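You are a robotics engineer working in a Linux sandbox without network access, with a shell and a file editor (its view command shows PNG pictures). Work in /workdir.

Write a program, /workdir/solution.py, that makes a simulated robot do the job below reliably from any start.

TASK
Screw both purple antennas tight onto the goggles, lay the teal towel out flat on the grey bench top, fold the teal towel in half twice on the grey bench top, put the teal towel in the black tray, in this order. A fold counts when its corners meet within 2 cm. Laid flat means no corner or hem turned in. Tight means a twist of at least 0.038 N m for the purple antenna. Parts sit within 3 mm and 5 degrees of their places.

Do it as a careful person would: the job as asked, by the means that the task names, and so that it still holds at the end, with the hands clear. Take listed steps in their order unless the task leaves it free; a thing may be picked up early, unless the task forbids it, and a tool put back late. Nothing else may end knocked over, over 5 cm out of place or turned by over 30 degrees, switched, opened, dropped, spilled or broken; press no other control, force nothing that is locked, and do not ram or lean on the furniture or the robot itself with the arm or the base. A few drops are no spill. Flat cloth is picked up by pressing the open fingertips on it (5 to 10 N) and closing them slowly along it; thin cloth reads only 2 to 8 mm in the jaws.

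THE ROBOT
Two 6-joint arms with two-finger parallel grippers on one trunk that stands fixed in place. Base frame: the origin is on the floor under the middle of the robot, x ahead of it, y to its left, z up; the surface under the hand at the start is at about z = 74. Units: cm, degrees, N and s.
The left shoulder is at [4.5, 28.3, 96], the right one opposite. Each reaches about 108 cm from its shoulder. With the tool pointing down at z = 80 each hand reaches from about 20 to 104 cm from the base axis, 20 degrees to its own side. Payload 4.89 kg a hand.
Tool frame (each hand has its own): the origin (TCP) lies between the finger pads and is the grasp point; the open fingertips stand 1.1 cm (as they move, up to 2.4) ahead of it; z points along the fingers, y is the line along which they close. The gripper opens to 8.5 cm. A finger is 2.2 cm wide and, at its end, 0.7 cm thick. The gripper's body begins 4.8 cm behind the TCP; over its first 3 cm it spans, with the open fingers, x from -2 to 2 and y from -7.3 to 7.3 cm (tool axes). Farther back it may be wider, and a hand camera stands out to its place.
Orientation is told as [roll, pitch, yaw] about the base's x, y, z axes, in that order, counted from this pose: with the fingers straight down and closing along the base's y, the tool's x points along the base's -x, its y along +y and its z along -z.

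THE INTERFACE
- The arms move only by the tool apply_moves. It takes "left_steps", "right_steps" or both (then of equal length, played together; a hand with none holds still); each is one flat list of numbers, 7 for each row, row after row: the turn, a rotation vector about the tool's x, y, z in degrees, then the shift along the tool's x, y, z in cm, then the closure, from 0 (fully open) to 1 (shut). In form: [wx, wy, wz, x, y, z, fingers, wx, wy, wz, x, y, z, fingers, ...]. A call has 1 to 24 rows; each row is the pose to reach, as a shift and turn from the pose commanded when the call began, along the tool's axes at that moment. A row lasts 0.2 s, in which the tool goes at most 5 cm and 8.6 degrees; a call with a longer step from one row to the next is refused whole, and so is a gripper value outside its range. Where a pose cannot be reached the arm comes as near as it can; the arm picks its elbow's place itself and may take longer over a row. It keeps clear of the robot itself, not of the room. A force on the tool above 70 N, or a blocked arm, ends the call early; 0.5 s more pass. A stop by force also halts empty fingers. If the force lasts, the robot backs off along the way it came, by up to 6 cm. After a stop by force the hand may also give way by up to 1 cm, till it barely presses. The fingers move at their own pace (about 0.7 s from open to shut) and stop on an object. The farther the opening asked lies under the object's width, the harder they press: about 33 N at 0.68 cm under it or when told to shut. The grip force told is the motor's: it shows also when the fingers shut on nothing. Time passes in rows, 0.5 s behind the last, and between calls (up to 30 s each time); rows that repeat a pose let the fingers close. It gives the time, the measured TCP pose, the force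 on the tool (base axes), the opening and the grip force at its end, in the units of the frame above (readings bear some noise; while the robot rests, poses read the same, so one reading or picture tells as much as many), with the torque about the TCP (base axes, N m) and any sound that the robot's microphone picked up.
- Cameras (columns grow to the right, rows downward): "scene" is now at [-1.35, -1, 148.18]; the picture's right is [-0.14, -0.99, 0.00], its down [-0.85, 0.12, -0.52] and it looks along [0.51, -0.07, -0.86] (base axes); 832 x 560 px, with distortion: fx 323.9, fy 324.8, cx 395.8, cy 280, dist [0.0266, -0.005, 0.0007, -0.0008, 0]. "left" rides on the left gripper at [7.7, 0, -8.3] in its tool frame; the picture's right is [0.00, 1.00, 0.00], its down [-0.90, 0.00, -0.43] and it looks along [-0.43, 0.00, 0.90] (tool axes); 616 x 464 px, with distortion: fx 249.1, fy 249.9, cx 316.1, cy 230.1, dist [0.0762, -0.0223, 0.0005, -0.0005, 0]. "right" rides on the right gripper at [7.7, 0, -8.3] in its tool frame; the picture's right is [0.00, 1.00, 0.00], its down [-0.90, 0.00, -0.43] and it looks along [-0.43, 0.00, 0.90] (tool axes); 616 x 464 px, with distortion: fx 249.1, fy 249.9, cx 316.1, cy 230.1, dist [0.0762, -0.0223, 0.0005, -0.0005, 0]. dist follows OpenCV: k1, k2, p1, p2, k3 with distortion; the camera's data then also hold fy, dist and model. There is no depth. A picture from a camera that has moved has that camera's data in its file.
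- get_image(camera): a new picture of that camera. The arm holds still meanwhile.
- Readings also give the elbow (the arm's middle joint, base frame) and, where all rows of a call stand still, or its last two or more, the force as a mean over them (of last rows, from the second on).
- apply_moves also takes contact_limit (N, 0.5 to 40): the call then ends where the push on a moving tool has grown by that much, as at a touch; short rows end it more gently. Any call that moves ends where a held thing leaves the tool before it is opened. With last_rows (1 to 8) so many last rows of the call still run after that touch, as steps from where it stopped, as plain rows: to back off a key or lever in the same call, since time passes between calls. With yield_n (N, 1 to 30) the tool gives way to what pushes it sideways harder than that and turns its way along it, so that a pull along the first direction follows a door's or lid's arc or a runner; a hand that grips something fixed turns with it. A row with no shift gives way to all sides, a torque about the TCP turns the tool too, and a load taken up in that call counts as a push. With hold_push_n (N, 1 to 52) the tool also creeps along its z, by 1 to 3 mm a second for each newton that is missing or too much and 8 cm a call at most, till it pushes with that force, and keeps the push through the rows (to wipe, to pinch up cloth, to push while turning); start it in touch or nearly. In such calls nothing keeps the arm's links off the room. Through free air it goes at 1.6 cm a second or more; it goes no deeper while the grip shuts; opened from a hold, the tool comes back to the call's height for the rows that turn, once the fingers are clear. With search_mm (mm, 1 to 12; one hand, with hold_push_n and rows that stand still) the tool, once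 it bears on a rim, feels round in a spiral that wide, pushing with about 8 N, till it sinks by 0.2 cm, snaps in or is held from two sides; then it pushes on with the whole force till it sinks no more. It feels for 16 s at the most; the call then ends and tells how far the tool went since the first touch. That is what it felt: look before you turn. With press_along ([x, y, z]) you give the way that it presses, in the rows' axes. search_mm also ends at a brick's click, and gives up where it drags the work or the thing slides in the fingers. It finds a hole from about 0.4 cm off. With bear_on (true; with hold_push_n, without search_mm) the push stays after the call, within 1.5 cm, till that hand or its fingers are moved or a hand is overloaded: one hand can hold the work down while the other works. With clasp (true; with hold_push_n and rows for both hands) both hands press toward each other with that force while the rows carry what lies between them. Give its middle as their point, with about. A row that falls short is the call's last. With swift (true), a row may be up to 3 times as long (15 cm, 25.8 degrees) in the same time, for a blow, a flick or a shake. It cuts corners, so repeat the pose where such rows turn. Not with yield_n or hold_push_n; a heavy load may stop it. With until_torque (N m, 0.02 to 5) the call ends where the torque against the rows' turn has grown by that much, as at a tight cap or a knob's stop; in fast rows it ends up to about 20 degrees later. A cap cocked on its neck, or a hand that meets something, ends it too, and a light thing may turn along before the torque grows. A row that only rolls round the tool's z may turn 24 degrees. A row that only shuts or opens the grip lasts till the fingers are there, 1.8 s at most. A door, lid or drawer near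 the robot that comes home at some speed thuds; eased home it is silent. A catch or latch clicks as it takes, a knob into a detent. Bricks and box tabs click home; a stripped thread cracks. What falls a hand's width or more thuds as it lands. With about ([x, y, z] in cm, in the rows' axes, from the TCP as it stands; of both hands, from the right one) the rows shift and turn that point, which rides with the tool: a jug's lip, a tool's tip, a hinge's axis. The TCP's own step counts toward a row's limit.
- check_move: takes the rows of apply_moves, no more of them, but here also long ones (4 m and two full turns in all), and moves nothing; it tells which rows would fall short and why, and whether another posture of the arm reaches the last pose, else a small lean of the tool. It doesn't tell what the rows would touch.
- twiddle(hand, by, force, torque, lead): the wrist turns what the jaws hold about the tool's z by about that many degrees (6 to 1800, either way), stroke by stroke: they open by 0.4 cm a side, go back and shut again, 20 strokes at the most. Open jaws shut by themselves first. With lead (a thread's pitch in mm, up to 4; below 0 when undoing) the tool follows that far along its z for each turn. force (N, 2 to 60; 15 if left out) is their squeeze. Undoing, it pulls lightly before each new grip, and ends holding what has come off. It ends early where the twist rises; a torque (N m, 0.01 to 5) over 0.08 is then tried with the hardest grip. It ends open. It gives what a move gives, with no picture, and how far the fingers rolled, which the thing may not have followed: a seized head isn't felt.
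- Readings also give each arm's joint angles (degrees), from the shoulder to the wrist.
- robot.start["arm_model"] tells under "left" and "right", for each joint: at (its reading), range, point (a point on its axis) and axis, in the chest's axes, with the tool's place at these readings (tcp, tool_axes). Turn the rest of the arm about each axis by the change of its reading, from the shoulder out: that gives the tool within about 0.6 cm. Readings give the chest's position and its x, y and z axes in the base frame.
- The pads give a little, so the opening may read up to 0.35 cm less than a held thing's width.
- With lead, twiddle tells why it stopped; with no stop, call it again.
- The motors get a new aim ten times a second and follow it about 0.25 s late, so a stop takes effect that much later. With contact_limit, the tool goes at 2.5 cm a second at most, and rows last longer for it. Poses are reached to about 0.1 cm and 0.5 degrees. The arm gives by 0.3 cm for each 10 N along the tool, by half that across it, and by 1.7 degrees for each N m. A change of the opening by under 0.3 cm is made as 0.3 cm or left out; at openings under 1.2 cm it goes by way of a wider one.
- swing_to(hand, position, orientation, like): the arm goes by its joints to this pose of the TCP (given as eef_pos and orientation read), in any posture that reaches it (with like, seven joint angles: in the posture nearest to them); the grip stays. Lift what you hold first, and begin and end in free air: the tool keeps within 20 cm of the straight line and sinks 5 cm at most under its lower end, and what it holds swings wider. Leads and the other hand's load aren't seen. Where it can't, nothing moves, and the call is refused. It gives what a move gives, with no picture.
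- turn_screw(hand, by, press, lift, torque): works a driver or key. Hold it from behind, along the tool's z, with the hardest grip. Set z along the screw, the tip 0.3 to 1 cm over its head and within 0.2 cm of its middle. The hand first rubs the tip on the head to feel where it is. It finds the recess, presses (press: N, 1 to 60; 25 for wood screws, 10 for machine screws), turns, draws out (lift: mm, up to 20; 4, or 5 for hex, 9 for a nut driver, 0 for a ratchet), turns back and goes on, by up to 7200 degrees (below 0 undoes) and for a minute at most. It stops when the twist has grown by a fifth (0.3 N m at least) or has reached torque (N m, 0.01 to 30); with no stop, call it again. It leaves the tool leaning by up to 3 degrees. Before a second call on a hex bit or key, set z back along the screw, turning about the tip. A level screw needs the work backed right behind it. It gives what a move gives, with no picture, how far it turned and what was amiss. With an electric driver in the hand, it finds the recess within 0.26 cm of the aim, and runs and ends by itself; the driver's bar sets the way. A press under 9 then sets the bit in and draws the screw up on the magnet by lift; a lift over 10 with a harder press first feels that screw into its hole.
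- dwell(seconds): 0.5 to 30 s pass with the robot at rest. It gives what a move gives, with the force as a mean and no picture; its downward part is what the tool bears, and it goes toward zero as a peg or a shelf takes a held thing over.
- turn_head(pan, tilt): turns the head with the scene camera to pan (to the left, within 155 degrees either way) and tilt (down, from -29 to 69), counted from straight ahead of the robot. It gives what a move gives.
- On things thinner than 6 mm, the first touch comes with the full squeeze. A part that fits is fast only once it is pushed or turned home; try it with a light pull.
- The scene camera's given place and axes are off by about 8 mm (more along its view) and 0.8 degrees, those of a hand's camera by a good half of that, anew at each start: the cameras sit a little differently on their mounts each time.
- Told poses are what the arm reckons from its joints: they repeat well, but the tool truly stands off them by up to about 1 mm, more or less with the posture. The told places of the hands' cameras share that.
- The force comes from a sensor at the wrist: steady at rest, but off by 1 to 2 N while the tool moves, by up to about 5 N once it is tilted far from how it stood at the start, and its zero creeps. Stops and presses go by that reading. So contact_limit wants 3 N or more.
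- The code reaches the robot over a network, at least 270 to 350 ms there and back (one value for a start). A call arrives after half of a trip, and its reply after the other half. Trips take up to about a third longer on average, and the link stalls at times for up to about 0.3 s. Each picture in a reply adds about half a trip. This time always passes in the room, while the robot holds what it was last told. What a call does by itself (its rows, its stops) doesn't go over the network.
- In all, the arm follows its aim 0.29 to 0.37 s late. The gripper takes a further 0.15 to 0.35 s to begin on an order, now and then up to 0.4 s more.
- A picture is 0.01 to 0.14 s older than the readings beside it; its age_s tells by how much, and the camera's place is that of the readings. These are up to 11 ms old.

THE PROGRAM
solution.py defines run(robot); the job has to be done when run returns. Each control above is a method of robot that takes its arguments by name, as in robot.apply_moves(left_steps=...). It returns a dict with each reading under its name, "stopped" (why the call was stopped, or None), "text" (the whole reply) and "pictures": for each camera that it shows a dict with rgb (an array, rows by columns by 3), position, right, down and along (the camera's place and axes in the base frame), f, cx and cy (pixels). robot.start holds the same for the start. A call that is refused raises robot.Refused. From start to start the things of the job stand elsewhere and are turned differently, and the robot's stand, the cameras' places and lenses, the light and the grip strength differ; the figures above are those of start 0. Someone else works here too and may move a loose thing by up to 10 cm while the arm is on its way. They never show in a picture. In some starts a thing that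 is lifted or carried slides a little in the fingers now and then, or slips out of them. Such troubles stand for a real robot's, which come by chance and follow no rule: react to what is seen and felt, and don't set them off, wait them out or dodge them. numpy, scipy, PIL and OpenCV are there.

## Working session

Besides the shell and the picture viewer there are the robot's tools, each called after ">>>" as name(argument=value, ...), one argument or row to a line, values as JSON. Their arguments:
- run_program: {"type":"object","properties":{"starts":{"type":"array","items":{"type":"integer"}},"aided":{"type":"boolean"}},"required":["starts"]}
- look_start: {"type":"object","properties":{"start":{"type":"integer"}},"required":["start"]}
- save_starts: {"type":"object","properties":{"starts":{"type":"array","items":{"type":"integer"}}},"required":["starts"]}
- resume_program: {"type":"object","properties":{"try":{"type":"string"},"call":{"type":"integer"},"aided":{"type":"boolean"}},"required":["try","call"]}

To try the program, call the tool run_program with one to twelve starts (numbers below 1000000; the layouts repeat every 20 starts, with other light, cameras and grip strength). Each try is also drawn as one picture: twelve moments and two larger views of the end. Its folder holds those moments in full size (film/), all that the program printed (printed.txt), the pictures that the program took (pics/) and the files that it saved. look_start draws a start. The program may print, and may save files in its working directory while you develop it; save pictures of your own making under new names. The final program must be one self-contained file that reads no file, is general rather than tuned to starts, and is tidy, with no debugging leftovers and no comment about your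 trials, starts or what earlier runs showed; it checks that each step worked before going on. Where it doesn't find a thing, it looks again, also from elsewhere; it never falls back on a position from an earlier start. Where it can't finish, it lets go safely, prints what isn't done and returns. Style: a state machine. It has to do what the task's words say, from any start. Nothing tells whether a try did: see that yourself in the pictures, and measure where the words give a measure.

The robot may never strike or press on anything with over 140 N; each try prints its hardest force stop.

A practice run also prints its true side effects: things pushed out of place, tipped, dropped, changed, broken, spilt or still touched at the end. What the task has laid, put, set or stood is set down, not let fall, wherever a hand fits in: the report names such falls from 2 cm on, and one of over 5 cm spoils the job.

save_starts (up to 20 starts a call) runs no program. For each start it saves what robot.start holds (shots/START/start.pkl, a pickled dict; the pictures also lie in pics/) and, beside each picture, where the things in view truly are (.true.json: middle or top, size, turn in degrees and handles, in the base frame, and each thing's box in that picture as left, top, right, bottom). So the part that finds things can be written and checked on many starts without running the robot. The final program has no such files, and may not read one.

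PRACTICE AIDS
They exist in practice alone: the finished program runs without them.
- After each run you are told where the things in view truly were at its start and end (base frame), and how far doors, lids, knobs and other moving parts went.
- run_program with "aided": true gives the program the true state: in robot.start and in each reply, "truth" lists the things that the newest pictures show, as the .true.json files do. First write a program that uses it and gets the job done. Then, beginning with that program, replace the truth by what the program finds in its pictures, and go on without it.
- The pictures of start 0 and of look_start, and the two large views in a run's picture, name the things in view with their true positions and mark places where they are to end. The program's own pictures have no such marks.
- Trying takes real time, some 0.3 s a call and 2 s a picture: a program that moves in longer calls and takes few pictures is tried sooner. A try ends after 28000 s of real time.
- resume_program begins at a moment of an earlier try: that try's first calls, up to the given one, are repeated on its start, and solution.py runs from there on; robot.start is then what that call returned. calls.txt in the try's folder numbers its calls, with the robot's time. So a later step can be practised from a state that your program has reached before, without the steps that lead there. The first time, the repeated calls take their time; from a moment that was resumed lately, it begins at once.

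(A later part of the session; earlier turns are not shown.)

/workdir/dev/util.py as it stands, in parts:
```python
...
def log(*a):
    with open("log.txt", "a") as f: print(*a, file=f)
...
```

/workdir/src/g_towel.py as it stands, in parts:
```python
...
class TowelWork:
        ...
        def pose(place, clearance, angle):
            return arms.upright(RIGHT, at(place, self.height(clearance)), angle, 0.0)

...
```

>>> run_program(
  starts=[0,1,2,4,6,7,8,9,12,14,17,19],
  aided=true,
)

```text
start 0: the program ran to its end; ended at 208 s after 91 calls; force stops 1, the hardest at 70 N; side effects: pit towel is still touched; picture: runs/010_start0/film.png
truly, at the start (base frame, cm): video goggles middle [31.5, -10.3, 76.6], turned 123.0 degrees; purple antenna middle [56.8, -22.8, 74.8], turned 45.0 degrees; purple antenna middle [51.7, -28.4, 74.8], turned 152.0 degrees; teal towel middle [47.5, 4.2, 76.1], its own corners [[45.8, 6.1, 74.3], [38.9, -5.5, 74.7], [64.9, 5.4, 74.3], [40.1, 15.3, 75.2]], 32% lying open; grey bench top top [54.9, 26.0, 74.0], turned -90.0 degrees; black tray top [38.9, -41.8, 74.4], turned -90.0 degrees; antenna holder middle [48.9, -19.0, 74.9], turned -90.0 degrees; black tray middle [38.9, -41.8, 75.7], turned -90.0 degrees
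truly, at the end (base frame, cm): video goggles middle [31.5, -10.3, 76.6], turned 123.0 degrees; purple antenna middle [56.8, -22.8, 74.8], turned 45.0 degrees; purple antenna middle [51.7, -28.4, 74.8], turned 152.0 degrees; teal towel middle [31.4, 11.0, 89.0], its own corners [[40.5, 6.1, 75.5], [37.8, 10.0, 74.6], [33.3, 14.6, 87.2], [34.1, 8.3, 111.3]], 15% lying open; grey bench top top [54.9, 26.0, 74.0], turned -90.0 degrees; black tray top [38.9, -41.8, 74.4], turned -90.0 degrees
setback 0 a move was stopped: stopped in row 13 (left hand): the held thing left the tool; the commanded pose is now the measured one

start 1: the program ran to its end; ended at 662 s after 238 calls; force stops 1, the hardest at 70 N; side effects: pit towel is still touched; picture: runs/010_start1/film.png
truly, at the start (base frame, cm): video goggles middle [41.7, -35.2, 76.6], turned 88.0 degrees; purple antenna middle [50.4, -43.4, 74.8], turned 168.0 degrees; purple antenna middle [33.3, -27.5, 74.8], turned -95.0 degrees; teal towel middle [51.1, -10.5, 76.5], its own corners [[49.5, -8.0, 74.3], [43.7, -19.6, 74.9], [57.8, -6.9, 74.3], [43.0, 0.7, 74.3]], 24% lying open; grey bench top top [59.9, 11.0, 74.0], turned -90.0 degrees; black tray top [43.9, -56.8, 74.4], turned -90.0 degrees; antenna holder middle [53.9, -34.0, 74.9], turned -90.0 degrees; black tray middle [43.9, -56.8, 75.7], turned -90.0 degrees
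truly, at the end (base frame, cm): video goggles middle [41.7, -35.2, 76.6], turned 88.0 degrees; purple antenna middle [50.4, -43.4, 74.8], turned 168.0 degrees; purple antenna middle [33.3, -27.5, 74.8], turned -95.0 degrees; teal towel middle [50.7, -0.9, 75.4], its own corners [[37.1, -12.9, 74.3], [42.0, 16.2, 75.3], [42.4, 12.1, 81.1], [43.1, -15.5, 81.1]], 53% lying open; black tray top [43.9, -56.8, 74.4], turned -90.0 degrees; antenna holder middle [53.9, -34.0, 74.9], turned -90.0 degrees; black tray middle [43.9, -56.8, 75.7], turned -90.0 degrees
setback 0 a corner of the towel is not where it was

start 2: the program ran to its end; ended at 325 s after 122 calls; force stops 0; side effects: pit towel is still touched; picture: runs/010_start2/film.png
truly, at the start (base frame, cm): video goggles middle [49.7, -9.7, 76.6], turned -178.0 degrees; purple antenna middle [64.6, -17.9, 74.8], turned 125.0 degrees; purple antenna middle [64.9, -11.2, 75.5], turned -130.0 degrees; teal towel middle [53.7, 11.9, 76.6], its own corners [[51.4, 15.5, 74.3], [46.9, 2.2, 74.9], [61.7, 16.2, 74.9], [45.5, 23.1, 74.3]], 24% lying open; grey bench top top [69.9, 31.0, 74.0], turned -90.0 degrees; black tray top [53.9, -36.8, 74.4], turned -90.0 degrees; black tray middle [53.9, -36.8, 75.7], turned -90.0 degrees; antenna holder middle [62.3, -10.2, 74.9], turned -90.0 degrees
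truly, at the end (base frame, cm): video goggles middle [49.7, -9.7, 76.6], turned -178.0 degrees; purple antenna middle [64.6, -17.9, 74.8], turned 125.0 degrees; purple antenna middle [64.9, -11.2, 75.5], turned -130.0 degrees; teal towel middle [68.0, 11.7, 80.6], its own corners [[72.4, 22.1, 74.3], [59.4, 7.9, 74.3], [68.7, 9.2, 74.4], [72.1, 6.0, 98.9]], 23% lying open; grey bench top top [69.9, 31.0, 74.0], turned -90.0 degrees; antenna holder middle [62.3, -10.2, 74.9], turned -90.0 degrees
setback 0 the towel is not in the fingers

start 4: the program ran to its end; ended at 148 s after 51 calls; force stops 0; side effects: pit towel is still touched; picture: runs/010_start4/film.png
truly, at the start (base frame, cm): video goggles middle [49.9, -23.1, 76.6], turned -72.0 degrees; purple antenna middle [71.1, -24.3, 74.8], turned -41.0 degrees; purple antenna middle [69.8, -29.9, 74.8], turned -108.0 degrees; teal towel middle [56.0, -4.2, 76.3], its own corners [[54.9, -2.5, 74.3], [50.1, -14.2, 74.3], [65.8, 0.5, 74.3], [46.8, 5.4, 74.3]], 26% lying open; grey bench top top [69.9, 16.0, 74.0], turned -90.0 degrees; black tray top [53.9, -51.8, 74.4], turned -90.0 degrees; black tray middle [53.9, -51.8, 75.7], turned -90.0 degrees; antenna holder middle [63.9, -29.0, 74.9], turned -90.0 degrees
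truly, at the end (base frame, cm): video goggles middle [49.9, -23.1, 76.6], turned -72.0 degrees; purple antenna middle [71.1, -24.3, 74.8], turned -41.0 degrees; purple antenna middle [69.8, -29.9, 74.8], turned -108.0 degrees; teal towel middle [38.1, 2.4, 85.0], its own corners [[47.1, 3.6, 84.8], [38.6, -4.9, 107.7], [50.3, -0.1, 75.0], [43.1, 16.8, 74.3]], 24% lying open; grey bench top top [69.9, 16.0, 74.0], turned -90.0 degrees; black tray top [53.9, -51.8, 74.4], turned -90.0 degrees
setback 0 a move was stopped: stopped in row 11 (left hand): the held thing left the tool; the commanded pose is now the measured one

start 6: the program ran to its end; ended at 341 s after 137 calls; force stops 2, the hardest at 70 N; side effects: pit towel is still touched; picture: runs/010_start6/film.png
truly, at the start (base frame, cm): video goggles middle [35.1, -13.2, 76.6], turned -1.0 degrees; purple antenna middle [56.4, -17.9, 74.8], turned -121.0 degrees; purple antenna middle [54.5, -13.9, 74.8], turned -132.0 degrees; teal towel middle [47.1, 2.4, 76.3], its own corners [[46.2, 4.3, 74.3], [39.3, -5.7, 74.6], [57.4, -4.8, 77.1], [40.4, 15.1, 74.3]], 24% lying open; grey bench top top [54.9, 26.0, 74.0], turned -90.0 degrees; black tray top [38.9, -41.8, 74.4], turned -90.0 degrees; antenna holder middle [48.9, -19.0, 74.9], turned -90.0 degrees; black tray middle [38.9, -41.8, 75.7], turned -90.0 degrees
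truly, at the end (base frame, cm): video goggles middle [35.1, -13.2, 76.6], turned -1.0 degrees; purple antenna middle [56.4, -17.9, 74.8], turned -121.0 degrees; purple antenna middle [54.5, -13.9, 74.8], turned -132.0 degrees; teal towel middle [49.3, 24.5, 74.4], its own corners [[35.8, 46.0, 74.3], [64.8, 44.3, 75.0], [64.5, 4.3, 75.3], [36.3, 2.4, 74.3]], 92% lying open; grey bench top top [54.9, 26.0, 74.0], turned -90.0 degrees; antenna holder middle [48.9, -19.0, 74.9], turned -90.0 degrees; orange club t-shirt middle [72.8, 87.0, 77.5], its own corners (two of the hem, then the upper outer ends) [[64.7, 87.4, 74.2], [72.3, 89.3, 74.1], [74.4, 77.2, 74.1], [66.7, 94.3, 74.3]], the middle of its top edge [81.9, 81.7, 74.2], 17% lying open
setback 0 a move was stopped: the arm fell short

start 7: the program ran to its end; ended at 310 s after 123 calls; force stops 2, the hardest at 70 N; side effects: pit towel is still touched; picture: runs/010_start7/film.png
truly, at the start (base frame, cm): video goggles middle [40.3, -16.4, 76.6], turned -66.0 degrees; purple antenna middle [61.2, -15.4, 74.8], turned -148.0 degrees; purple antenna middle [63.6, -30.1, 74.8], turned 36.0 degrees; teal towel middle [56.4, -2.0, 76.4], its own corners [[54.9, 0.9, 74.3], [48.9, -10.9, 75.0], [63.9, -0.2, 74.3], [48.6, 9.6, 74.3]], 24% lying open; grey bench top top [64.9, 21.0, 74.0], turned -90.0 degrees; black tray top [48.9, -46.8, 74.4], turned -90.0 degrees; antenna holder middle [58.9, -24.0, 74.9], turned -90.0 degrees; black tray middle [48.9, -46.8, 75.7], turned -90.0 degrees
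truly, at the end (base frame, cm): video goggles middle [40.3, -16.4, 76.6], turned -66.0 degrees; purple antenna middle [61.2, -15.4, 74.8], turned -148.0 degrees; purple antenna middle [63.6, -30.1, 74.8], turned 36.0 degrees; teal towel middle [48.9, 13.1, 76.7], its own corners [[43.2, 22.3, 82.1], [45.5, 22.2, 74.3], [42.8, 23.7, 74.3], [42.2, 23.3, 80.6]], 25% lying open; grey bench top top [64.9, 21.0, 74.0], turned -90.0 degrees; antenna holder middle [58.9, -24.0, 74.9], turned -90.0 degrees
setback 1 a corner of the towel is not where it was

start 8: the program ran to its end; ended at 416 s after 162 calls; force stops 3, the hardest at 70 N; side effects: pit towel is still touched; picture: runs/010_start8/film.png
truly, at the start (base frame, cm): video goggles middle [43.9, -14.4, 76.6], turned 91.0 degrees; purple antenna middle [68.0, -19.1, 74.8], turned -11.0 degrees; purple antenna middle [59.5, -23.6, 75.4], turned 4.0 degrees; teal towel middle [51.7, 3.7, 76.6], its own corners [[50.4, 6.2, 74.3], [44.9, -5.7, 74.4], [57.4, -6.0, 78.8], [44.0, 16.4, 74.3]], 24% lying open; grey bench top top [64.9, 26.0, 74.0], turned -90.0 degrees; black tray top [48.9, -41.8, 74.4], turned -90.0 degrees; black tray middle [48.9, -41.8, 75.7], turned -90.0 degrees; antenna holder middle [60.7, -17.4, 74.9], turned -88.0 degrees
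truly, at the end (base frame, cm): video goggles middle [43.9, -14.4, 76.6], turned 91.0 degrees; purple antenna middle [68.0, -19.1, 74.8], turned -11.0 degrees; purple antenna middle [59.5, -23.6, 75.4], turned 4.0 degrees; teal towel middle [51.6, 18.2, 75.5], its own corners [[39.4, 31.3, 74.7], [43.9, 1.9, 74.3], [42.3, 4.2, 81.0], [43.4, 32.1, 80.8]], 49% lying open; grey bench top top [64.9, 26.0, 74.0], turned -90.0 degrees; black tray top [48.9, -41.8, 74.4], turned -90.0 degrees; antenna holder middle [60.7, -17.4, 74.9], turned -88.0 degrees
setback 0 a corner of the towel is not where it was

start 9: the program ran to its end; ended at 585 s after 211 calls; force stops 3, the hardest at 70 N; side effects: none; picture: runs/010_start9/film.png
truly, at the start (base frame, cm): video goggles middle [41.3, -12.8, 76.6], turned 125.0 degrees; purple antenna middle [65.5, -11.7, 74.8], turned -101.0 degrees; purple antenna middle [65.2, -23.1, 74.8], turned -47.0 degrees; teal towel middle [59.8, 7.8, 76.5], its own corners [[59.6, 10.8, 74.3], [50.8, 0.2, 74.6], [67.2, 10.9, 75.0], [56.1, 22.1, 74.3]], 24% lying open; grey bench top top [64.9, 26.0, 74.0], turned -90.0 degrees; black tray top [48.9, -41.8, 74.4], turned -90.0 degrees; antenna holder middle [58.9, -19.0, 74.9], turned -90.0 degrees; black tray middle [48.9, -41.8, 75.7], turned -90.0 degrees
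truly, at the end (base frame, cm): video goggles middle [41.3, -12.8, 76.6], turned 125.0 degrees; purple antenna middle [65.5, -11.7, 74.8], turned -101.0 degrees; purple antenna middle [65.2, -23.1, 74.8], turned -47.0 degrees; teal towel middle [49.3, 21.2, 74.8], its own corners [[42.8, 6.9, 74.3], [45.3, 36.3, 74.3], [41.8, 35.5, 78.1], [39.7, 8.6, 75.3]], 46% lying open; grey bench top top [64.9, 26.0, 74.0], turned -90.0 degrees; black tray top [48.9, -41.8, 74.4], turned -90.0 degrees; antenna holder middle [58.9, -19.0, 74.9], turned -90.0 degrees

start 12: the program ran to its end; ended at 648 s after 234 calls; force stops 2, the hardest at 70 N; side effects: pit towel is still touched; picture: runs/010_start12/film.png
truly, at the start (base frame, cm): video goggles middle [30.9, -9.5, 76.6], turned 79.0 degrees; purple antenna middle [51.4, -3.9, 74.8], turned 28.0 degrees; purple antenna middle [52.3, -22.7, 74.8], turned -109.0 degrees; teal towel middle [51.4, 15.7, 76.4], its own corners [[50.3, 19.3, 74.3], [42.4, 7.8, 74.6], [59.1, 18.6, 75.6], [47.8, 30.5, 74.3]], 26% lying open; grey bench top top [54.9, 31.0, 74.0], turned -90.0 degrees; black tray top [38.9, -36.8, 74.4], turned -90.0 degrees; antenna holder middle [48.9, -14.0, 74.9], turned -90.0 degrees; black tray middle [38.9, -36.8, 75.7], turned -90.0 degrees
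truly, at the end (base frame, cm): video goggles middle [30.9, -9.5, 76.6], turned 79.0 degrees; purple antenna middle [51.4, -3.9, 74.8], turned 28.0 degrees; purple antenna middle [52.3, -22.7, 74.8], turned -109.0 degrees; teal towel middle [53.1, 22.6, 75.8], its own corners [[43.2, 10.2, 83.1], [42.4, 36.7, 80.1], [44.3, 36.0, 74.6], [46.1, 6.9, 74.3]], 46% lying open; grey bench top top [54.9, 31.0, 74.0], turned -90.0 degrees; antenna holder middle [48.9, -14.0, 74.9], turned -90.0 degrees
setback 0 a corner of the towel is not where it was

start 14: the program ran to its end; ended at 403 s after 147 calls; force stops 0; side effects: pit towel is still touched; picture: runs/010_start14/film.png
truly, at the start (base frame, cm): video goggles middle [49.6, -26.7, 76.6], turned 130.0 degrees; purple antenna middle [78.3, -28.1, 74.8], turned -80.0 degrees; purple antenna middle [61.1, -37.1, 74.8], turned 40.0 degrees; teal towel middle [68.0, -9.2, 76.5], its own corners [[66.9, -6.7, 74.3], [59.9, -17.9, 74.6], [77.8, -15.8, 74.9], [61.5, 3.0, 74.3]], 26% lying open; grey bench top top [74.9, 11.0, 74.0], turned -90.0 degrees; black tray top [58.9, -56.8, 74.4], turned -90.0 degrees; antenna holder middle [68.9, -34.0, 74.9], turned -90.0 degrees; black tray middle [58.9, -56.8, 75.7], turned -90.0 degrees
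truly, at the end (base frame, cm): video goggles middle [49.6, -26.7, 76.6], turned 130.0 degrees; purple antenna middle [78.3, -28.1, 74.8], turned -80.0 degrees; purple antenna middle [61.1, -37.1, 74.8], turned 40.0 degrees; teal towel middle [66.6, 1.4, 80.1], its own corners [[62.7, 9.9, 74.3], [52.1, 19.4, 74.8], [76.1, -7.7, 74.3], [77.1, -10.8, 99.5]], 41% lying open; grey bench top top [74.9, 11.0, 74.0], turned -90.0 degrees; antenna holder middle [68.9, -34.0, 74.9], turned -90.0 degrees; orange club t-shirt middle [92.8, 72.0, 77.5], its own corners (two of the hem, then the upper outer ends) [[84.7, 72.4, 74.2], [92.3, 74.3, 74.1], [94.4, 62.2, 74.1], [86.7, 79.3, 74.3]], the middle of its top edge [101.9, 66.7, 74.2], 17% lying open
setback 0 the towel is not in the fingers

start 17: the program ran to its end; ended at 128 s after 57 calls; force stops 0; side effects: none; picture: runs/010_start17/film.png
truly, at the start (base frame, cm): video goggles middle [35.4, -25.6, 76.6], turned 1.0 degrees; purple antenna middle [46.6, -14.6, 74.8], turned 60.0 degrees; purple antenna middle [57.6, -21.0, 74.8], turned 7.0 degrees; teal towel middle [53.0, -1.1, 76.6], its own corners [[52.4, 1.2, 74.3], [44.0, -9.0, 74.7], [60.8, -0.2, 75.3], [49.3, 14.2, 74.3]], 25% lying open; grey bench top top [59.9, 21.0, 74.0], turned -90.0 degrees; black tray top [43.9, -46.8, 74.4], turned -90.0 degrees; antenna holder middle [53.9, -24.0, 74.9], turned -90.0 degrees; black tray middle [43.9, -46.8, 75.7], turned -90.0 degrees
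truly, at the end (base frame, cm): video goggles middle [35.4, -25.6, 76.6], turned 1.0 degrees; purple antenna middle [46.6, -14.6, 74.8], turned 60.0 degrees; purple antenna middle [57.6, -21.0, 74.8], turned 7.0 degrees; teal towel middle [42.4, 16.8, 74.7], its own corners [[57.3, 26.6, 74.6], [33.1, 41.6, 76.8], [57.5, 8.4, 75.5], [34.4, -8.4, 74.6]], 59% lying open; grey bench top top [59.9, 21.0, 74.0], turned -90.0 degrees; antenna holder middle [53.9, -24.0, 74.9], turned -90.0 degrees; folded orange t-shirt middle [44.3, 83.2, 77.1], turned -89.0 degrees; folded orange t-shirt middle [45.2, 83.7, 75.0], turned -91.0 degrees
setback 0 a move was stopped: the arm fell short

start 19: the program ran to its end; ended at 320 s after 122 calls; force stops 0; side effects: pit towel is still touched; picture: runs/010_start19/film.png
truly, at the start (base frame, cm): video goggles middle [55.5, -4.1, 76.6], turned 6.0 degrees; purple antenna middle [47.3, -15.0, 74.8], turned -129.0 degrees; purple antenna middle [76.9, -23.5, 74.8], turned -114.0 degrees; teal towel middle [61.7, 16.2, 76.4], its own corners [[60.7, 19.0, 74.3], [54.9, 6.8, 74.7], [67.4, 7.8, 78.3], [57.8, 31.1, 74.3]], 23% lying open; grey bench top top [74.9, 31.0, 74.0], turned -90.0 degrees; black tray top [58.9, -36.8, 74.4], turned -90.0 degrees; antenna holder middle [68.9, -14.0, 74.9], turned -90.0 degrees; black tray middle [58.9, -36.8, 75.7], turned -90.0 degrees
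truly, at the end (base frame, cm): video goggles middle [55.5, -4.1, 76.6], turned 6.0 degrees; purple antenna middle [47.3, -15.0, 74.8], turned -129.0 degrees; purple antenna middle [76.9, -23.5, 74.8], turned -114.0 degrees; teal towel middle [72.4, 0.6, 82.9], its own corners [[76.6, -2.7, 98.4], [59.2, -1.7, 76.5], [69.7, -6.1, 74.3], [73.0, -4.2, 98.8]], 23% lying open; grey bench top top [74.9, 31.0, 74.0], turned -90.0 degrees; black tray top [58.9, -36.8, 74.4], turned -90.0 degrees; antenna holder middle [68.9, -14.0, 74.9], turned -90.0 degrees; black tray middle [58.9, -36.8, 75.7], turned -90.0 degrees
setback 0 the towel is not in the fingers
```

```bash
cd /workdir; cat > dev/lg.sh <<'EOF'
#!/bin/bash
# lg.sh run start [width]: compact log
sed -e "s/array(//g; s/np.float64(//g; s/the commanded pose.*//; s/, /,/g; s/'//g" /workdir/runs/$1_start$2/log.txt | grep -v "^mount" | cut -c1-${3:-200}
EOF
chmod +x dev/lg.sh; dev/lg.sh 010 9 210 | head -60
```

```text
variant 9 34.2 5.0230019402929065
LOOK [60.1  9.4] ([[59.6,10.8,74.3],[50.8,0.2,74.6],[67.2,10.9,75.0],[56.1,22.1,74.3]],0.24,82.4)
STATE 0 t 7 sides [16.8 17.1 14.2 25.5] misfit 2.9 creased 73.5 area 303 []
PINCH [(left,[56.5,22. ]),0.4)] t 25.7 ([[59.6,10.8,74.3],[50.8,0.2,74.6],[67.1,10.9,74.9],[56.3,22.3,77.1]],0.24,82.3)
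TAIL [48.4 14.9] 86 56 len 46.4 ([[32.2,28.8,74.4],[48.4,14.7,74.6],[38.3,38.8,74.8],[43.3,62.9,76.6]],0.4,78.6)
PINCH [(left,[48.7,15. ]),0.44)] t 63.2 ([[32.2,28.8,74.4],[48.6,14.7,76.4],[38.3,38.7,74.9],[41.8,61.5,74.3]],0.42,80.4)
TAIL [45.7 11.1] 92 82 len 50.0 ([[46.3,41.4,74.3],[43.4,63.1,76.1],[42.9,26.2,74.3],[45.8,10.9,74.3]],0.51,77.4)
PINCH [(right,[45.7,11.1]),0.32)] t 90.7 ([[46.3,41.4,74.3],[43.4,63.1,76.0],[43.0,26.3,74.3],[45.9,11.9,77.8]],0.49,77.9)
LOOK [46.  30.8] ([[57.7,39.5,74.7],[34.1,55.8,75.7],[57.0,21.1,74.9],[34.0,5.1,75.0]],0.58,76.8)
STATE 0 t 110 sides [27.6 20.1 24.2 51.8] misfit 3.7 creased 47.7 area 739 [1.0,0.3]
STOP stopped in row 7 (left hand): the force on the tool passed its limit at 70 N (the readings are from after the stop); 
PINCH [(right,[56.6,21. ]),0.64),(left,[33.4,56.5]),0.12)] t 133.2 ([[57.7,39.5,74.7],[34.4,54.7,79.0],[56.8,21.0,78.8],[35.4,5.2,74.3]],0.54,79.5)
LOOK [49.9 25.2] ([[38.6,44.4,74.3],[64.5,46.4,74.5],[64.6,5.6,76.5],[36.8,3.9,74.3]],0.91,77.0)
STATE 0 t 151 sides [40.8 28.5 40.2 29.7] misfit 3.8 creased 30.6 area 1170 [0.5,0.3]
PINCH [(left,[64.8,46.3]),0.28)] t 163.8 ([[38.6,44.4,74.3],[63.9,45.5,76.4],[64.6,5.6,76.5],[36.8,3.9,74.3]],0.9,78.1)
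TAIL [42.1  9.2] 99 83 len 51.8 ([[43.1,43.2,74.3],[43.2,61.3,75.9],[43.6,31.6,74.3],[42.2,9.0,74.7]],0.68,77.6)
PINCH [(right,[42.1, 9.4]),0.6)] t 194.5 ([[43.1,43.2,74.3],[43.2,61.3,75.9],[43.6,31.6,74.3],[42.1,8.9,76.4]],0.64,77.6)
LOOK [45.  30.4] ([[56.8,40.0,74.3],[33.1,55.1,76.7],[56.7,20.5,74.7],[33.8,4.3,74.9]],0.57,77.1)
STATE 0 t 210 sides [49.  24.9 24.  22.3] misfit 3.4 creased 34.9 area 717 [1.0,0.28]
STOP stopped in row 5 (right hand): the held thing left the tool; 
STOP stopped in row 1 (left hand): the force on the tool passed its limit at 70 N (the readings are from after the stop); 
SETBACK a move was stopped: stopped in row 1 (left hand): the force on the tool passed its limit at 70 N (the readings are from after the stop); 
LOOK [46.  30.5] ([[56.8,40.0,74.3],[34.2,54.7,77.6],[56.4,20.0,77.4],[35.7,4.7,74.3]],0.55,77.8)
STATE 0 t 238 sides [52.3 26.5 35.1 19.8] misfit 12.1 creased 47.5 area 687 [0.57]
PINCH [(left,[56.9,40.1]),0.28)] t 250.9 ([[55.4,39.7,77.8],[34.2,54.7,77.5],[57.5,21.6,76.2],[35.8,5.0,74.8]],0.53,78.5)
TAIL [43.3  8.6] 93 92 len 52.4 ([[43.2,61.1,77.4],[36.1,47.5,74.3],[43.6,8.4,74.3],[43.1,33.6,74.3]],0.36,78.3)
PINCH [(right,[43.4, 8.6]),0.6)] t 281.2 ([[43.2,61.1,77.4],[36.1,47.5,74.3],[43.5,7.7,77.8],[43.1,33.6,74.3]],0.33,79.7)
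LOOK [45.5 29.9] ([[34.3,56.3,75.1],[56.4,39.9,74.8],[33.4,3.4,75.6],[57.6,20.0,74.6]],0.6,76.0)
STATE 0 t 297 sides [21.8 53.6 19.7 53.6] misfit 13.1 creased 35.2 area 745 [1.0,0.33]
STOP stopped in row 8 (left hand): the force on the tool passed its limit at 70 N (the readings are from after the stop); 
PINCH [(right,[57.2,19.9]),0.28),(left,[33.6,56.8]),0.28)] t 325.4 ([[33.9,55.7,78.1],[56.4,39.9,74.8],[35.5,3.2,75.7],[56.3,20.2,78.0]],0.59,78.5)
LOOK [50.2 26.7] ([[64.4,47.5,76.6],[37.1,48.4,74.3],[36.1,4.8,74.3],[64.8,6.1,74.8]],0.93,76.7)
STATE 0 t 343 sides [29.5 39.5 27.9 43.6] misfit 3.0 creased 1.4 area 1187 [0.62,0.35]
PINCH [(right,[64.4, 6.3]),0.4),(left,[64.9,48.6]),0.36)] t 365.0 ([[64.1,47.4,79.1],[37.0,48.3,74.3],[37.0,4.7,74.3],[64.5,6.2,76.4]],0.89,79.1)
LOOK [50.1 25.8] ([[64.2,46.5,76.6],[36.4,47.4,74.3],[36.9,3.9,74.3],[64.5,5.3,74.5]],0.92,76.6)
STATE 0 t 383 sides [29.  39.6 28.6 43.3] misfit 2.6 creased 0.4 area 1186 [0.93,0.38]
STOP stopped in row 5 (left hand): the held thing left the tool; 
PINCH [(right,[64.2, 5.4]),0.56),(left,[64.9,47.4]),0.36)] t 403.9 ([[64.1,46.7,78.7],[36.4,47.4,74.3],[36.9,3.9,74.3],[64.2,5.3,76.4]],0.88,78.8)
LOOK [50.  26.4] ([[64.1,47.3,76.4],[36.1,48.0,74.3],[36.9,4.4,74.3],[64.4,5.7,74.5]],0.93,76.4)
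STATE 0 t 423 sides [28.6 39.6 28.8 43.5] misfit 2.3 creased 0.1 area 1186 [1.0,0.4]
STOP stopped in row 3 (left hand): the held thing left the tool; 
PINCH [(right,[64.1, 5.9]),0.36),(left,[64.7,48.1]),0.36)] t 439.5 ([[64.0,47.3,78.7],[36.1,48.0,74.3],[37.2,4.4,74.3],[64.2,6.0,76.4]],0.9,78.7)
LOOK [49.9 25.8] ([[64.0,47.0,76.4],[35.8,47.4,74.3],[37.6,3.9,74.3],[64.7,5.6,74.6]],0.92,76.4)
STATE 0 t 456 sides [28.2 39.3 29.1 43.5] misfit 2.4 creased 0.7 area 1179 [0.93,0.45]
STOP stopped in row 1 (right hand): the held thing left the tool; 
PINCH [(right,[64.4, 5.7]),0.52),(left,[64.5,47.8]),0.36)] t 475.7 ([[63.8,47.0,78.5],[35.9,47.4,74.3],[37.6,3.9,74.3],[64.6,5.7,76.3]],0.89,78.5)
LOOK [49.9 26. ] ([[63.8,47.1,76.4],[35.7,47.7,74.3],[37.2,4.0,74.3],[64.5,5.6,74.6]],0.92,76.4)
STATE 0 t 494 sides [28.  39.3 28.8 43.8] misfit 2.5 creased 2.2 area 1173 [0.65,0.6]
PINCH [(left,[35.9,47.4]),0.36),(right,[37.3, 4.2]),0.32)] t 519.9 ([[62.9,48.2,74.6],[35.9,47.3,76.3],[37.5,4.6,76.9],[64.7,5.6,74.6]],0.85,78.4)
LOOK [49.5 27.8] ([[61.6,50.0,74.3],[33.6,48.1,74.3],[34.5,6.2,75.0],[63.1,6.3,74.7]],0.94,75.9)
STATE 0 t 538 sides [41.2 29.2 43.3 28.2] misfit 1.3 creased 0.2 area 1209 [1.0,0.72]
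PINCH [(left,[35. , 6.6]),0.56),(right,[62.9, 6.6]),0.24)] t 564.8 ([[61.8,49.7,74.3],[33.2,48.2,74.3],[34.5,6.4,78.0],[62.3,7.2,76.6]],0.92,78.5)
UNDER {left: [41.89820482,36.23619937]),right: [39.43737354, 7.63043992])} ([[42.6,7.2,74.3],[45.7,36.4,74.3],[42.4,33.8,82.3],[43.0,6.1,80.7]],0.47,82.5)
PLACED [[42.52,35.63,77.11]),[40.13, 8.32,77.06])] ([[42.1,7.2,74.2],[45.1,36.3,74.2],[41.8,36.3,76.7],[40.0,8.2,75.2]],0.47,77.2)
```

```bash
cd /workdir && for s in 0 1 2 4 6 7 8 12 14 17 19; do echo "== $s"; dev/lg.sh 010 $s 400 | grep "STATE\|STOP\|SETBACK\|TAIL" | sed -e 's/(\[\[.*//; s/sides //; s/stopped in //; s/(the readings.*//; s/the force on the tool passed its limit at/FORCE/; s/the held thing left the tool/LEFT/' | cut -c1-100 | tr '\n' '|' | cut -c1-1500; echo; done
```

```text
== 0
STATE 0 t 7 [24.4 15.8 20.  27.8] misfit 4.2 creased 89.4 area 404 []|TAIL [34.7 12. ] 92 69 len 52.3 |STATE 0 t 69 [53.8 31.3 29.9 19.2] misfit 12.6 creased 41.6 area 717 [0.95,0.47]|STOP row 2 (left hand): LEFT; |STOP row 1 (left hand): FORCE 70 N |STATE 0 t 103 [29.9 39.4 27.6 43.8] misfit 3.4 creased 7.6 area 1193 [0.57,0.4]|STOP row 1 (left hand): LEFT; |TAIL [37.9 11.5] 98 96 len 52.3 |STATE 0 t 162 [19.3 37.2 23.9 50.2] misfit 11.7 creased 28.6 area 718 [0.97,0.35]|STOP row 2 (right hand): LEFT; |SETBACK the towel is not in the fingers t 177.7 [56.88,43.44,78.69] [0.0,0.0,16.0] F [0.0,-0.4,-0.8]|STATE 0 t 186 [28.  17.  23.4 48.9] misfit 5.1 creased 36.3 area 718 [0.97,0.35]|STOP row 3 (right hand): LEFT; |STOP row 13 (left hand): LEFT; |SETBACK a move was stopped: row 13 (left hand): LEFT; |

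== 1
STATE 0 t 8 [24.3 19.5 18.9  9.9] misfit 3.0 creased 29.8 area 298 []|TAIL [45.6 -1.8] 96 90 len 41.3 |TAIL [ 39.3 -12.6] 91 77 len 52.1 |STATE 0 t 119 [53.  24.1 38.4 18.5] misfit 13.3 creased 65.8 area 676 [0.97,0.72]|STATE 0 t 162 [30.4 21.1 35.4 29.4] misfit 3.9 creased 26.8 area 633 []|TAIL [44.3 -1.1] 111 69 len 40.5 |TAIL [48.8 -4.4] 94 115 len 44.2 |TAIL [ 41.  -12.6] 48 91 len 52.0 |STATE 0 t 308 [52.6 20.  34.2 27.3] misfit 12.7 creased 40.9 area 729 [1.0,0.4]|STATE 0 t 350 [44.6 22.9 38.3 27.8] misfit 3.8 creased 31.1 area 1050 [1.0]|STATE 0 t 382 [23.8 43.2 28.7 42.3] misfit 2.1 creased 9.2 area 1129 [0.75,0.72]|STATE 0 t 420 [43.9 28.6 40.8 29.4] misfit 1.8 creased 3.1 area 1223 [1.0,0.55]|STOP row 3 (right hand): LEFT; |SETBACK a corner of the towel is not where it was t 450.5 [43.01,10.97,82.59] [-0.1,-0.1,-42.9] F [0|STATE 0 t 460 [26.8 18.6 32.1 23.5] misfit 2.8 creased 4.8 area 591 []|TAIL [ 49.9 -11.9] 89 91 len 51.8 |STATE 0 t 518 [26.  15.  29.8 51.3] misfit 4.3 creased 39.6 area 728 [0.82,0.25]|STOP row 3 (right hand): LEFT; |STOP row 1 (left hand): FORCE 70 N |STATE 0 t 556 [29.1 39.8 28.1 42.8] misfit 3.7 creased 5.4 area 1172 [1.0]|STOP row 3 (left hand): LEFT; |STATE 0 t 596 [44.  28.8 38.8 28.2] misfit 3.1 creased 4.8 area 1170 [0.75,0.4]|STATE 0 t 628 [40.7 29.  43.2 28.7] misfit 1.4 creased 0.4 area 1210 [1.0,0.6]|SETBACK a corner of the towel is not where it was t 661.2 [42.97,11.49,82.6] [-0.1,0.2,-44.5] F [0.2|

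== 2
STATE 0 t 7 [25.9 19.7 17.7 12.5] misfit 4.1 creased 53.5 area 304 []|TAIL [43.6 13.4] 81 72 len 49.0 |STATE 0 t 72 [51.7 22.9 38.7 21.7] misfit 11.8 creased 33.4 area 725 [1.0,0.33]|STOP row 3 (left hand): LEFT; |STATE 0 t 106 [29.  40.3 29.2 43.4] misfit 1.7 creased 0.0 area 1212 [1.0,0.42]|STATE 0 t 146 [43.4 28.8 40.6 29.6] misfit 1.5 creased 2.3 area 1221 [1.0,0.42]|STOP row 2 (right hand): LEFT; |SETBACK a corner of the towel is not where it was t 173.5 [48.34,34.01,82.57] [-0.2,-0.1,-44.5] F [0|STATE 0 t 183 [30.2 20.  30.  20.3] misfit 1.2 creased 0.0 area 600 []|TAIL [47.  25.8] 93 84 len 36.5 |TAIL [43.3 27.4] 103 76 len 35.2 |TAIL [50.4 26.2] 90 88 len 36.1 |SETBACK the towel is not in the fingers t 324.6 [72.2,41.67,100.89] [-0.5,-0.1,-93.6] F [0.3,0.0,0.2|

== 4
STATE 0 t 8 [24.1 22.1 19.9 11.9] misfit 4.6 creased 33.8 area 328 []|TAIL [48.   1.4] 94 102 len 49.9 |STATE 0 t 72 [50.3 19.7 37.1 23.5] misfit 11.7 creased 32.8 area 720 [0.97,0.28]|SETBACK the towel is not in the fingers t 101.2 [60.56,31.82,78.53] [-0.2,-0.3,19.7] F [-0.6,-0.4,0.|STATE 0 t 110 [50.1 20.4 37.7 22.6] misfit 11.6 creased 30.9 area 723 [1.0,0.25]|STOP row 11 (left hand): LEFT; |SETBACK a move was stopped: row 11 (left hand): LEFT; |

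== 6
STATE 0 t 7 [24.5 19.1 21.5 11.8] misfit 4.9 creased 42.4 area 318 []|TAIL [40.5  7.4] 97 78 len 51.4 |STATE 0 t 66 [24.1 17.  23.9 48.7] misfit 5.3 creased 54.3 area 538 [1.0]|STOP row 1 (left hand): LEFT; |STOP row 1 (left hand): FORCE 70 N |STATE 0 t 101 [29.9 40.9 29.3 43.2] misfit 1.4 creased 1.5 area 1240 [1.0,0.62]|STOP row 3 (right hand): LEFT; |STATE 0 t 138 [29.2 40.5 29.8 43.6] misfit 1.3 creased 3.8 area 1237 [1.0,0.6]|STOP row 11 (left hand): LEFT; |SETBACK a move was stopped: row 11 (left hand): LEFT; |STATE 0 t 175 [20.7 18.5 29.9 27.6] misfit 3.2 creased 51.2 area 521 []|TAIL [50.  23.8] 89 110 len 35.6 |TAIL [42.3  7.8] 100 79 len 51.0 |STATE 0 t 278 [48.3 23.8 25.  22.2] misfit 3.4 creased 35.1 area 720 [1.0,0.35]|STOP row 1 (left hand): LEFT; |STOP row 1 (left hand): FORCE 70 N |STATE 0 t 312 [28.7 39.9 29.4 43.4] misfit 2.0 creased 16.9 area 1200 [0.97,0.65]|STOP row 1 (left hand): LEFT; |STOP the arm fell short t: 340.1|SETBACK a move was stopped: the arm fell short t 340.1 [64.64,44.1,77.13] [0.1,0.0,43.3] F [-0.2,-1.|

== 7
STATE 0 t 8 [23.3 17.9 20.8  9. ] misfit 3.0 creased 22.1 area 290 []|TAIL [50.2  9. ] 44 91 len 49.3 |STOP row 2 (right hand): LEFT; |STATE 0 t 67 [24.9 38.4 19.2 50.5] misfit 12.2 creased 34.8 area 733 [1.0,0.28]|STOP row 3 (left hand): LEFT; |STOP row 1 (left hand): FORCE 70 N |STATE 0 t 103 [29.5 40.5 28.9 43.9] misfit 2.8 creased 2.5 area 1212 [0.23]|TAIL [49.6  7.7] 94 100 len 50.5 |STATE 0 t 165 [22.9 26.8 22.  46.7] misfit 3.4 creased 33.1 area 712 [0.9]|STOP row 3 (left hand): LEFT; |STOP row 1 (left hand): FORCE 70 N |STATE 0 t 201 [29.4 39.5 27.  44.5] misfit 1.8 creased 8.8 area 1172 [0.68]|STATE 0 t 242 [40.7 29.8 43.2 27.8] misfit 1.8 creased 3.5 area 1213 [0.82,0.78]|STATE 1 t 281 [29.2 22.1 29.6 22.2] misfit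 0.6 creased 7.4 area 649 []|SETBACK a corner of the towel is not where it was t 307.8 [43.26,22.24,82.68] [0.0,0.1,-43.6] F [0.2|

== 8
STATE 0 t 8 [24.9 18.2 21.2  9.4] misfit 2.2 creased 15.6 area 306 []|TAIL [49.9 12.4] 62 86 len 48.3 |STATE 0 t 66 [47.8 23.5 20.3 29.9] misfit 4.4 creased 36.2 area 725 [0.7,0.4]|STOP row 2 (left hand): LEFT; |STOP row 1 (left hand): FORCE 70 N |STATE 0 t 103 [28.9 40.1 28.4 43.6] misfit 1.8 creased 2.8 area 1193 [0.38]|TAIL [37.3 10.8] 96 46 len 49.8 |STATE 0 t 164 [49.6 23.2 37.  19.2] misfit 11.5 creased 25.7 area 710 [0.97]|STOP row 2 (left hand): LEFT; |STOP row 1 (left hand): FORCE 70 N |STATE 0 t 199 [43.2 29.3 41.  29.4] misfit 1.4 creased 0.0 area 1229 [1.0,0.35]|STOP row 2 (right hand): LEFT; |SETBACK a corner of the towel is not where it was t 229.7 [43.2,32.39,82.64] [0.1,-0.2,-45.5] F [0.5|STATE 0 t 240 [31.6 20.8 29.3 22.5] misfit 1.8 creased 3.5 area 656 []|STOP row 2 (left hand): LEFT; |TAIL [36. 25.] 96 80 len 35.9 |TAIL [52.6  9.9] 91 91 len 51.2 |STATE 0 t 341 [51.4 23.8 38.2 20.3] misfit 12.3 creased 25.7 area 731 [1.0,0.28]|STOP row 6 (left hand): FORCE 70 N |STATE 0 t 382 [28.9 40.9 28.9 43.6] misfit 1.7 creased 1.1 area 1218 [0.95,0.53]|SETBACK a corner of the towel is not where it was t 414.3 [43.25,32.2,82.67] [-0.1,-0.2,-45.2] F [0.|

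== 12
STATE 0 t 7 [16.4 15.4 18.2 26.8] misfit 4.4 creased 75.2 area 320 []|TAIL [47.7 25.7] 111 128 len 39.6 |TAIL [46.  18.1] 46 89 len 47.0 |STOP row 1 (left hand): LEFT; |TAIL [47.3 16.5] 98 103 len 48.7 |STATE 0 t 154 [48.7 21.8 24.7 25.7] misfit 3.4 creased 41.4 area 736 [0.38]|TAIL [46.  14.9] 97 72 len 50.2 |STATE 0 t 223 [32.7 15.5 24.4 53. ] misfit 4.6 creased 51.8 area 722 [1.0]|STATE 0 t 256 [42.9 28.7 41.2 29.9] misfit 1.3 creased 0.1 area 1230 [1.0,0.5]|STATE 0 t 298 [43.2 29.1 40.6 29.1] misfit 1.4 creased 0.7 area 1213 [1.0,0.57]|SETBACK a corner of the towel is not where it was t 333.8 [43.13,36.92,82.62] [0.0,0.0,-45.2] F [0.0|STATE 0 t 345 [20.3 30.2 19.4 29.7] misfit 1.3 creased 1.0 area 586 []|TAIL [40.6 29.7] 91 79 len 35.3 |TAIL [53.5 16.1] 97 107 len 50.1 |STATE 0 t 449 [23.9 11.2 37.  52.1] misfit 7.0 creased 27.4 area 733 [0.97,0.38]|STOP row 8 (left hand): FORCE 70 N |STATE 0 t 489 [43.5 27.9 40.4 29.6] misfit 3.0 creased 3.6 area 1199 [0.7,0.53]|STOP row 2 (right hand): LEFT; |STATE 0 t 525 [43.8 26.9 39.  29.9] misfit 4.3 creased 19.2 area 1161 [0.47]|TAIL [41.1 13.8] 98 73 len 51.2 |STATE 0 t 582 [27.3 33.6 19.2 52.2] misfit 12.1 creased 51.3 area 722 [0.97]|STOP row 1 (left hand): LEFT; |STOP row 1 (left hand): FORCE 70 N |STATE 0 t 616 [28.1 40.5 29.4 43.5] misfit 2.4 creased 14.2 area 1205 [0.85,0.5]|SETBACK a corner of the towel is not where it was t 647.3 [43.09,35.94,82.57] [-0.2,0.3,-45.5] F [0.|

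== 14
STATE 0 t 8 [21.1 15.2 16.2 25.5] misfit 4.3 creased 89.2 area 321 []|TAIL [49.2 -3.5] 93 93 len 50.6 |STATE 0 t 69 [19.3 35.8 24.6 50.7] misfit 12.2 creased 27.3 area 710 [0.97,0.28]|STOP row 2 (right hand): LEFT; |STATE 0 t 104 [44.4 25.7 38.7 26.1] misfit 2.4 creased 12.5 area 1070 [0.82]|STATE 0 t 137 [42.3 25.8 43.2 26.3] misfit 1.8 creased 0.8 area 1114 [1.0,0.9]|SETBACK the towel is not in the fingers t 159.6 [68.89,34.15,78.52] [0.6,0.3,49.4] F [0.7,-0.3,-0.5]|STATE 0 t 170 [24.9 41.5 26.7 43.2] misfit 1.6 creased 0.1 area 1101 [1.0,1.0]|STATE 0 t 213 [44.4 25.4 40.3 27.8] misfit 1.4 creased 17.0 area 1133 [1.0,1.0]|STOP row 3 (left hand): LEFT; |STATE 0 t 255 [43.9 27.3 40.1 27.4] misfit 2.4 creased 18.6 area 1148 [0.47,0.3]|TAIL [46.5 -0. ] 68 65 len 47.4 |STOP row 2 (left hand): LEFT; |TAIL [56.9  2.9] 101 95 len 44.2 |STOP row 2 (left hand): LEFT; |TAIL [50.5  0.2] 97 85 len 46.7 |SETBACK the towel is not in the fingers t 402.6 [77.18,37.14,101.06] [0.1,0.0,93.1] F [0.3,-0.1,-0.4|

== 17
STATE 0 t 7 [15.6 17.4 14.3 26.7] misfit 2.3 creased 63.1 area 306 []|TAIL [49.8  0.3] 57 95 len 47.7 |TAIL [47.4 -3.9] 91 90 len 51.6 |STATE 0 t 100 [49.1 23.1 25.7 23.6] misfit 3.4 creased 37.0 area 738 [1.0,0.28]|STOP the arm fell short t: 108.9|SETBACK a move was stopped: the arm fell short t 108.9 [32.95,41.37,78.45] [0.1,-0.2,116.3] F [-0.2,|STATE 0 t 119 [49.  22.9 26.4 23.4] misfit 3.4 creased 39.5 area 736 [1.0,0.3]|STOP the arm fell short t: 127.7|SETBACK a move was stopped: the arm fell short t 127.7 [32.87,41.26,79.12] [-0.1,0.3,116.1] F [0.3,0|

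== 19
STATE 0 t 8 [17.2 16.6 16.4 25.8] misfit 5.3 creased 57.9 area 300 []|TAIL [60.3 19.7] 51 72 len 48.7 |STOP row 3 (right hand): LEFT; |STATE 0 t 64 [26.3 36.1 18.7 50.1] misfit 11.9 creased 42.0 area 725 [1.0]|STATE 0 t 108 [29.6 40.8 29.1 43.3] misfit 1.4 creased 0.0 area 1229 [1.0,0.47]|STATE 0 t 142 [29.2 40.6 29.5 43.5] misfit 1.4 creased 3.4 area 1227 [1.0,0.45]|SETBACK a corner of the towel is not where it was t 175.1 [53.26,39.93,82.76] [0.2,0.0,-45.0] F [0.2|STATE 0 t 185 [30.7 19.2 29.8 25.1] misfit 1.8 creased 6.4 area 656 []|TAIL [49.6 31.6] 111 72 len 36.5 |TAIL [51.8 32.4] 91 84 len 35.5 |TAIL [56.4 31.6] 100 91 len 36.4 |SETBACK the towel is not in the fingers t 319.7 [90.48,26.6,101.19] [4.1,2.8,-125.2] F [-1.0,-0.3,-0|
```

```bash
cd /workdir && dev/lg.sh 010 17 2000 | grep -A12 "fell short t:" | head -30 | cut -c1-300; dev/lg.sh 010 6 600 | grep -A3 "SETBACK a move was stopped: the arm"; grep -n "" runs/010_start17/log.txt | sed -n 12,30p | cut -c1-400; for s in 1 2 7 8 12 19; do dev/lg.sh 010 $s 500 | grep "SETBACK a corner" -B1 | cut -c1-330 ; done | head -14
```

```text
STOP the arm fell short t: 108.9
left_eef_pos: [32.95,41.37,78.45]
left_orientation: [0.1,-0.2,116.3]
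left_ft_force: [-0.2,0.3,0.4]
left_torque: [-0.05,-0.02,0.0]
left_gripper_width: 6.47
left_grasp_force: 0.0
left_joint angles: [-28.3,-3.6,0.0,159.3,155.6,90.2,88.0]
left_elbow: [4.0,40.1,138.41]
left hand out of reach,approached as far as the arm can: row 5 (row 5: the arm would meet the robots body; short by 2.1 cm and 0.0 degrees)
right_eef_pos: [55.69,8.7,76.4]
right_orientation: [0.0,0.2,172.9]
right_ft_force: [0.1,0.1,0.2]
--
STOP the arm fell short t: 127.7
left_eef_pos: [32.87,41.26,79.12]
left_orientation: [-0.1,0.3,116.1]
left_ft_force: [0.3,0.0,0.1]
left_torque: [0.01,0.05,0.0]
left_gripper_width: 6.44
left_grasp_force: 0.2
left_joint angles: [-28.6,-6.2,0.0,159.2,153.1,89.7,87.5]
left_elbow: [2.3,39.19,138.3]
left hand out of reach,approached as far as the arm can: row 4 (row 4: the arm would meet the robots body; short by 0.4 cm and 0.0 degrees)
right_eef_pos: [55.52,8.67,78.65]
right_orientation: [-0.2,-0.3,172.2]
right_ft_force: [0.5,0.3,0.1]
SETBACK a move was stopped: the arm fell short t 340.1 [64.64,44.1,77.13] [0.1,0.0,43.3] F [-0.2,-1.1,0.3] w 0.36 gf 8.4  t 340.1 [63.44,5.2,76.54] [0.1,-0.1,140.9] F [-0.6,1.1,-0.2] w 0.39 gf 22.8 
12:STATE 0 t 100 sides [49.1 23.1 25.7 23.6] misfit 3.4 creased 37.0 area 738 [1.0, 0.28]
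13:STOP the arm fell short t: 108.9
14:left_eef_pos: [32.95, 41.37, 78.45]
15:left_orientation: [0.1, -0.2, 116.3]
16:left_ft_force: [-0.2, 0.3, 0.4]
17:left_torque: [-0.05, -0.02, 0.0]
18:left_gripper_width: 6.47
19:left_grasp_force: 0.0
20:left_joint angles: [-28.3, -3.6, 0.0, 159.3, 155.6, 90.2, 88.0]
21:left_elbow: [4.0, 40.1, 138.41]
22:left hand out of reach, approached as far as the arm can: row 5 (row 5: the arm would meet the robot's body; short by 2.1 cm and 0.0 degrees)
23:right_eef_pos: [55.69, 8.7, 76.4]
24:right_orientation: [0.0, 0.2, 172.9]
25:right_ft_force: [0.1, 0.1, 0.2]
26:right_torque: [-0.01, 0.01, 0.01]
27:right_gripper_width: 6.41
28:right_grasp_force: 0.0
29:right_joint angles: [34.7, 44.8, 0.0, 85.9, 130.8, 90.1, -138.2]
30:right_elbow: [30.
PINCH [(left,[ 35.7,-16.1]),0.36),(right,[ 63.6,-15.5]),0.4)] t 440.1 ([[34.3,27.0,74.4],[63.7,26.4,74.3],[63.8,-15.7,78.2],[36.4,-15.5,76.7]],0.93,78.7)
SETBACK a corner of the towel is not where it was t 450.5 [43.01,10.97,82.59] [-0.1,-0.1,-42.9] F [0.4,-0.4,-0.3] w 0.21 gf 21.0  t 450.5 [43.04,-15.47,82.5] [-0.1,0.2,46.1] F [0.1,0.3,0.3] w 0.40 gf 21.2 
--
PINCH [(left,[ 35.3,-15.6]),0.36),(right,[ 63.8,-15.5]),0.25)] t 650.8 ([[62.7,27.6,74.3],[34.0,25.9,74.3],[35.3,-15.5,77.1],[63.2,-14.8,77.1]],0.91,78.0)
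SETBACK a corner of the towel is not where it was t 661.2 [42.97,11.49,82.6] [-0.1,0.2,-44.5] F [0.2,0.6,-1.0] w 0.32 gf 20.7  t 661.2 [43.04,-15.57,82.59] [-0.2,0.0,45.7] F [0.6,-0.1,0.2] w 0.21 gf 18.5 
PINCH [(left,[41.3, 6.4]),0.4),(right,[69.2, 7.7]),0.6)] t 162.9 ([[69.6,7.4,76.4],[41.5,6.7,76.5],[38.3,47.7,74.3],[68.0,49.5,74.6]],0.92,78.3)
SETBACK a corner of the towel is not where it was t 173.5 [48.34,34.01,82.57] [-0.2,-0.1,-44.5] F [0.5,0.1,0.4] w 0.36 gf 26.1  t 173.5 [48.25,7.27,82.6] [-0.1,0.0,45.4] F [0.7,-0.2,-0.7] w 0.56 gf 25.9 
PINCH [(left,[41.7, 0.8]),0.47),(right,[62.9, 3.5]),0.72)] t 298.2 ([[42.6,2.1,78.1],[38.1,28.5,74.9],[37.1,28.6,74.4],[41.9,1.1,76.5]],0.45,79.1)
SETBACK a corner of the towel is not where it was t 307.8 [43.26,22.24,82.68] [0.0,0.1,-43.6] F [0.2,-1.1,0.0] w 0.40 gf 23.7  t 307.8 [43.23,3.51,82.68] [0.3,-0.2,46.0] F [0.2,1.3,0.8] w 0.60 gf 13.5 
PINCH [(left,[35.8, 4. ]),0.35),(right,[64.1, 5.4]),0.45)] t 219.1 ([[64.3,5.4,76.7],[36.4,4.5,76.6],[35.6,46.9,74.3],[64.2,47.3,74.3]],0.92,77.3)
SETBACK a corner of the towel is not where it was t 229.7 [43.2,32.39,82.64] [0.1,-0.2,-45.5] F [0.5,0.1,-0.4] w 0.33 gf 5.1  t 229.7 [43.22,5.27,82.56] [0.1,-0.1,44.3] F [0.2,0.1,0.6] w 0.40 gf 25.1 
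--
PINCH [(left,[36. , 4.1]),0.2),(right,[64.4, 4.4]),0.75)] t 403.7 ([[37.0,47.1,74.3],[66.0,45.8,75.0],[64.6,4.2,76.5],[36.6,4.8,76.8]],0.91,77.4)
SETBACK a corner of the towel is not where it was t 414.3 [43.25,32.2,82.67] [-0.1,-0.2,-45.2] F [0.1,-0.8,-0.3] w 0.20 gf 19.4  t 414.3 [43.23,5.03,82.71] [0.0,0.1,45.0] F [1.0,-0.1,1.4] w 0.72 gf 7.9 
```

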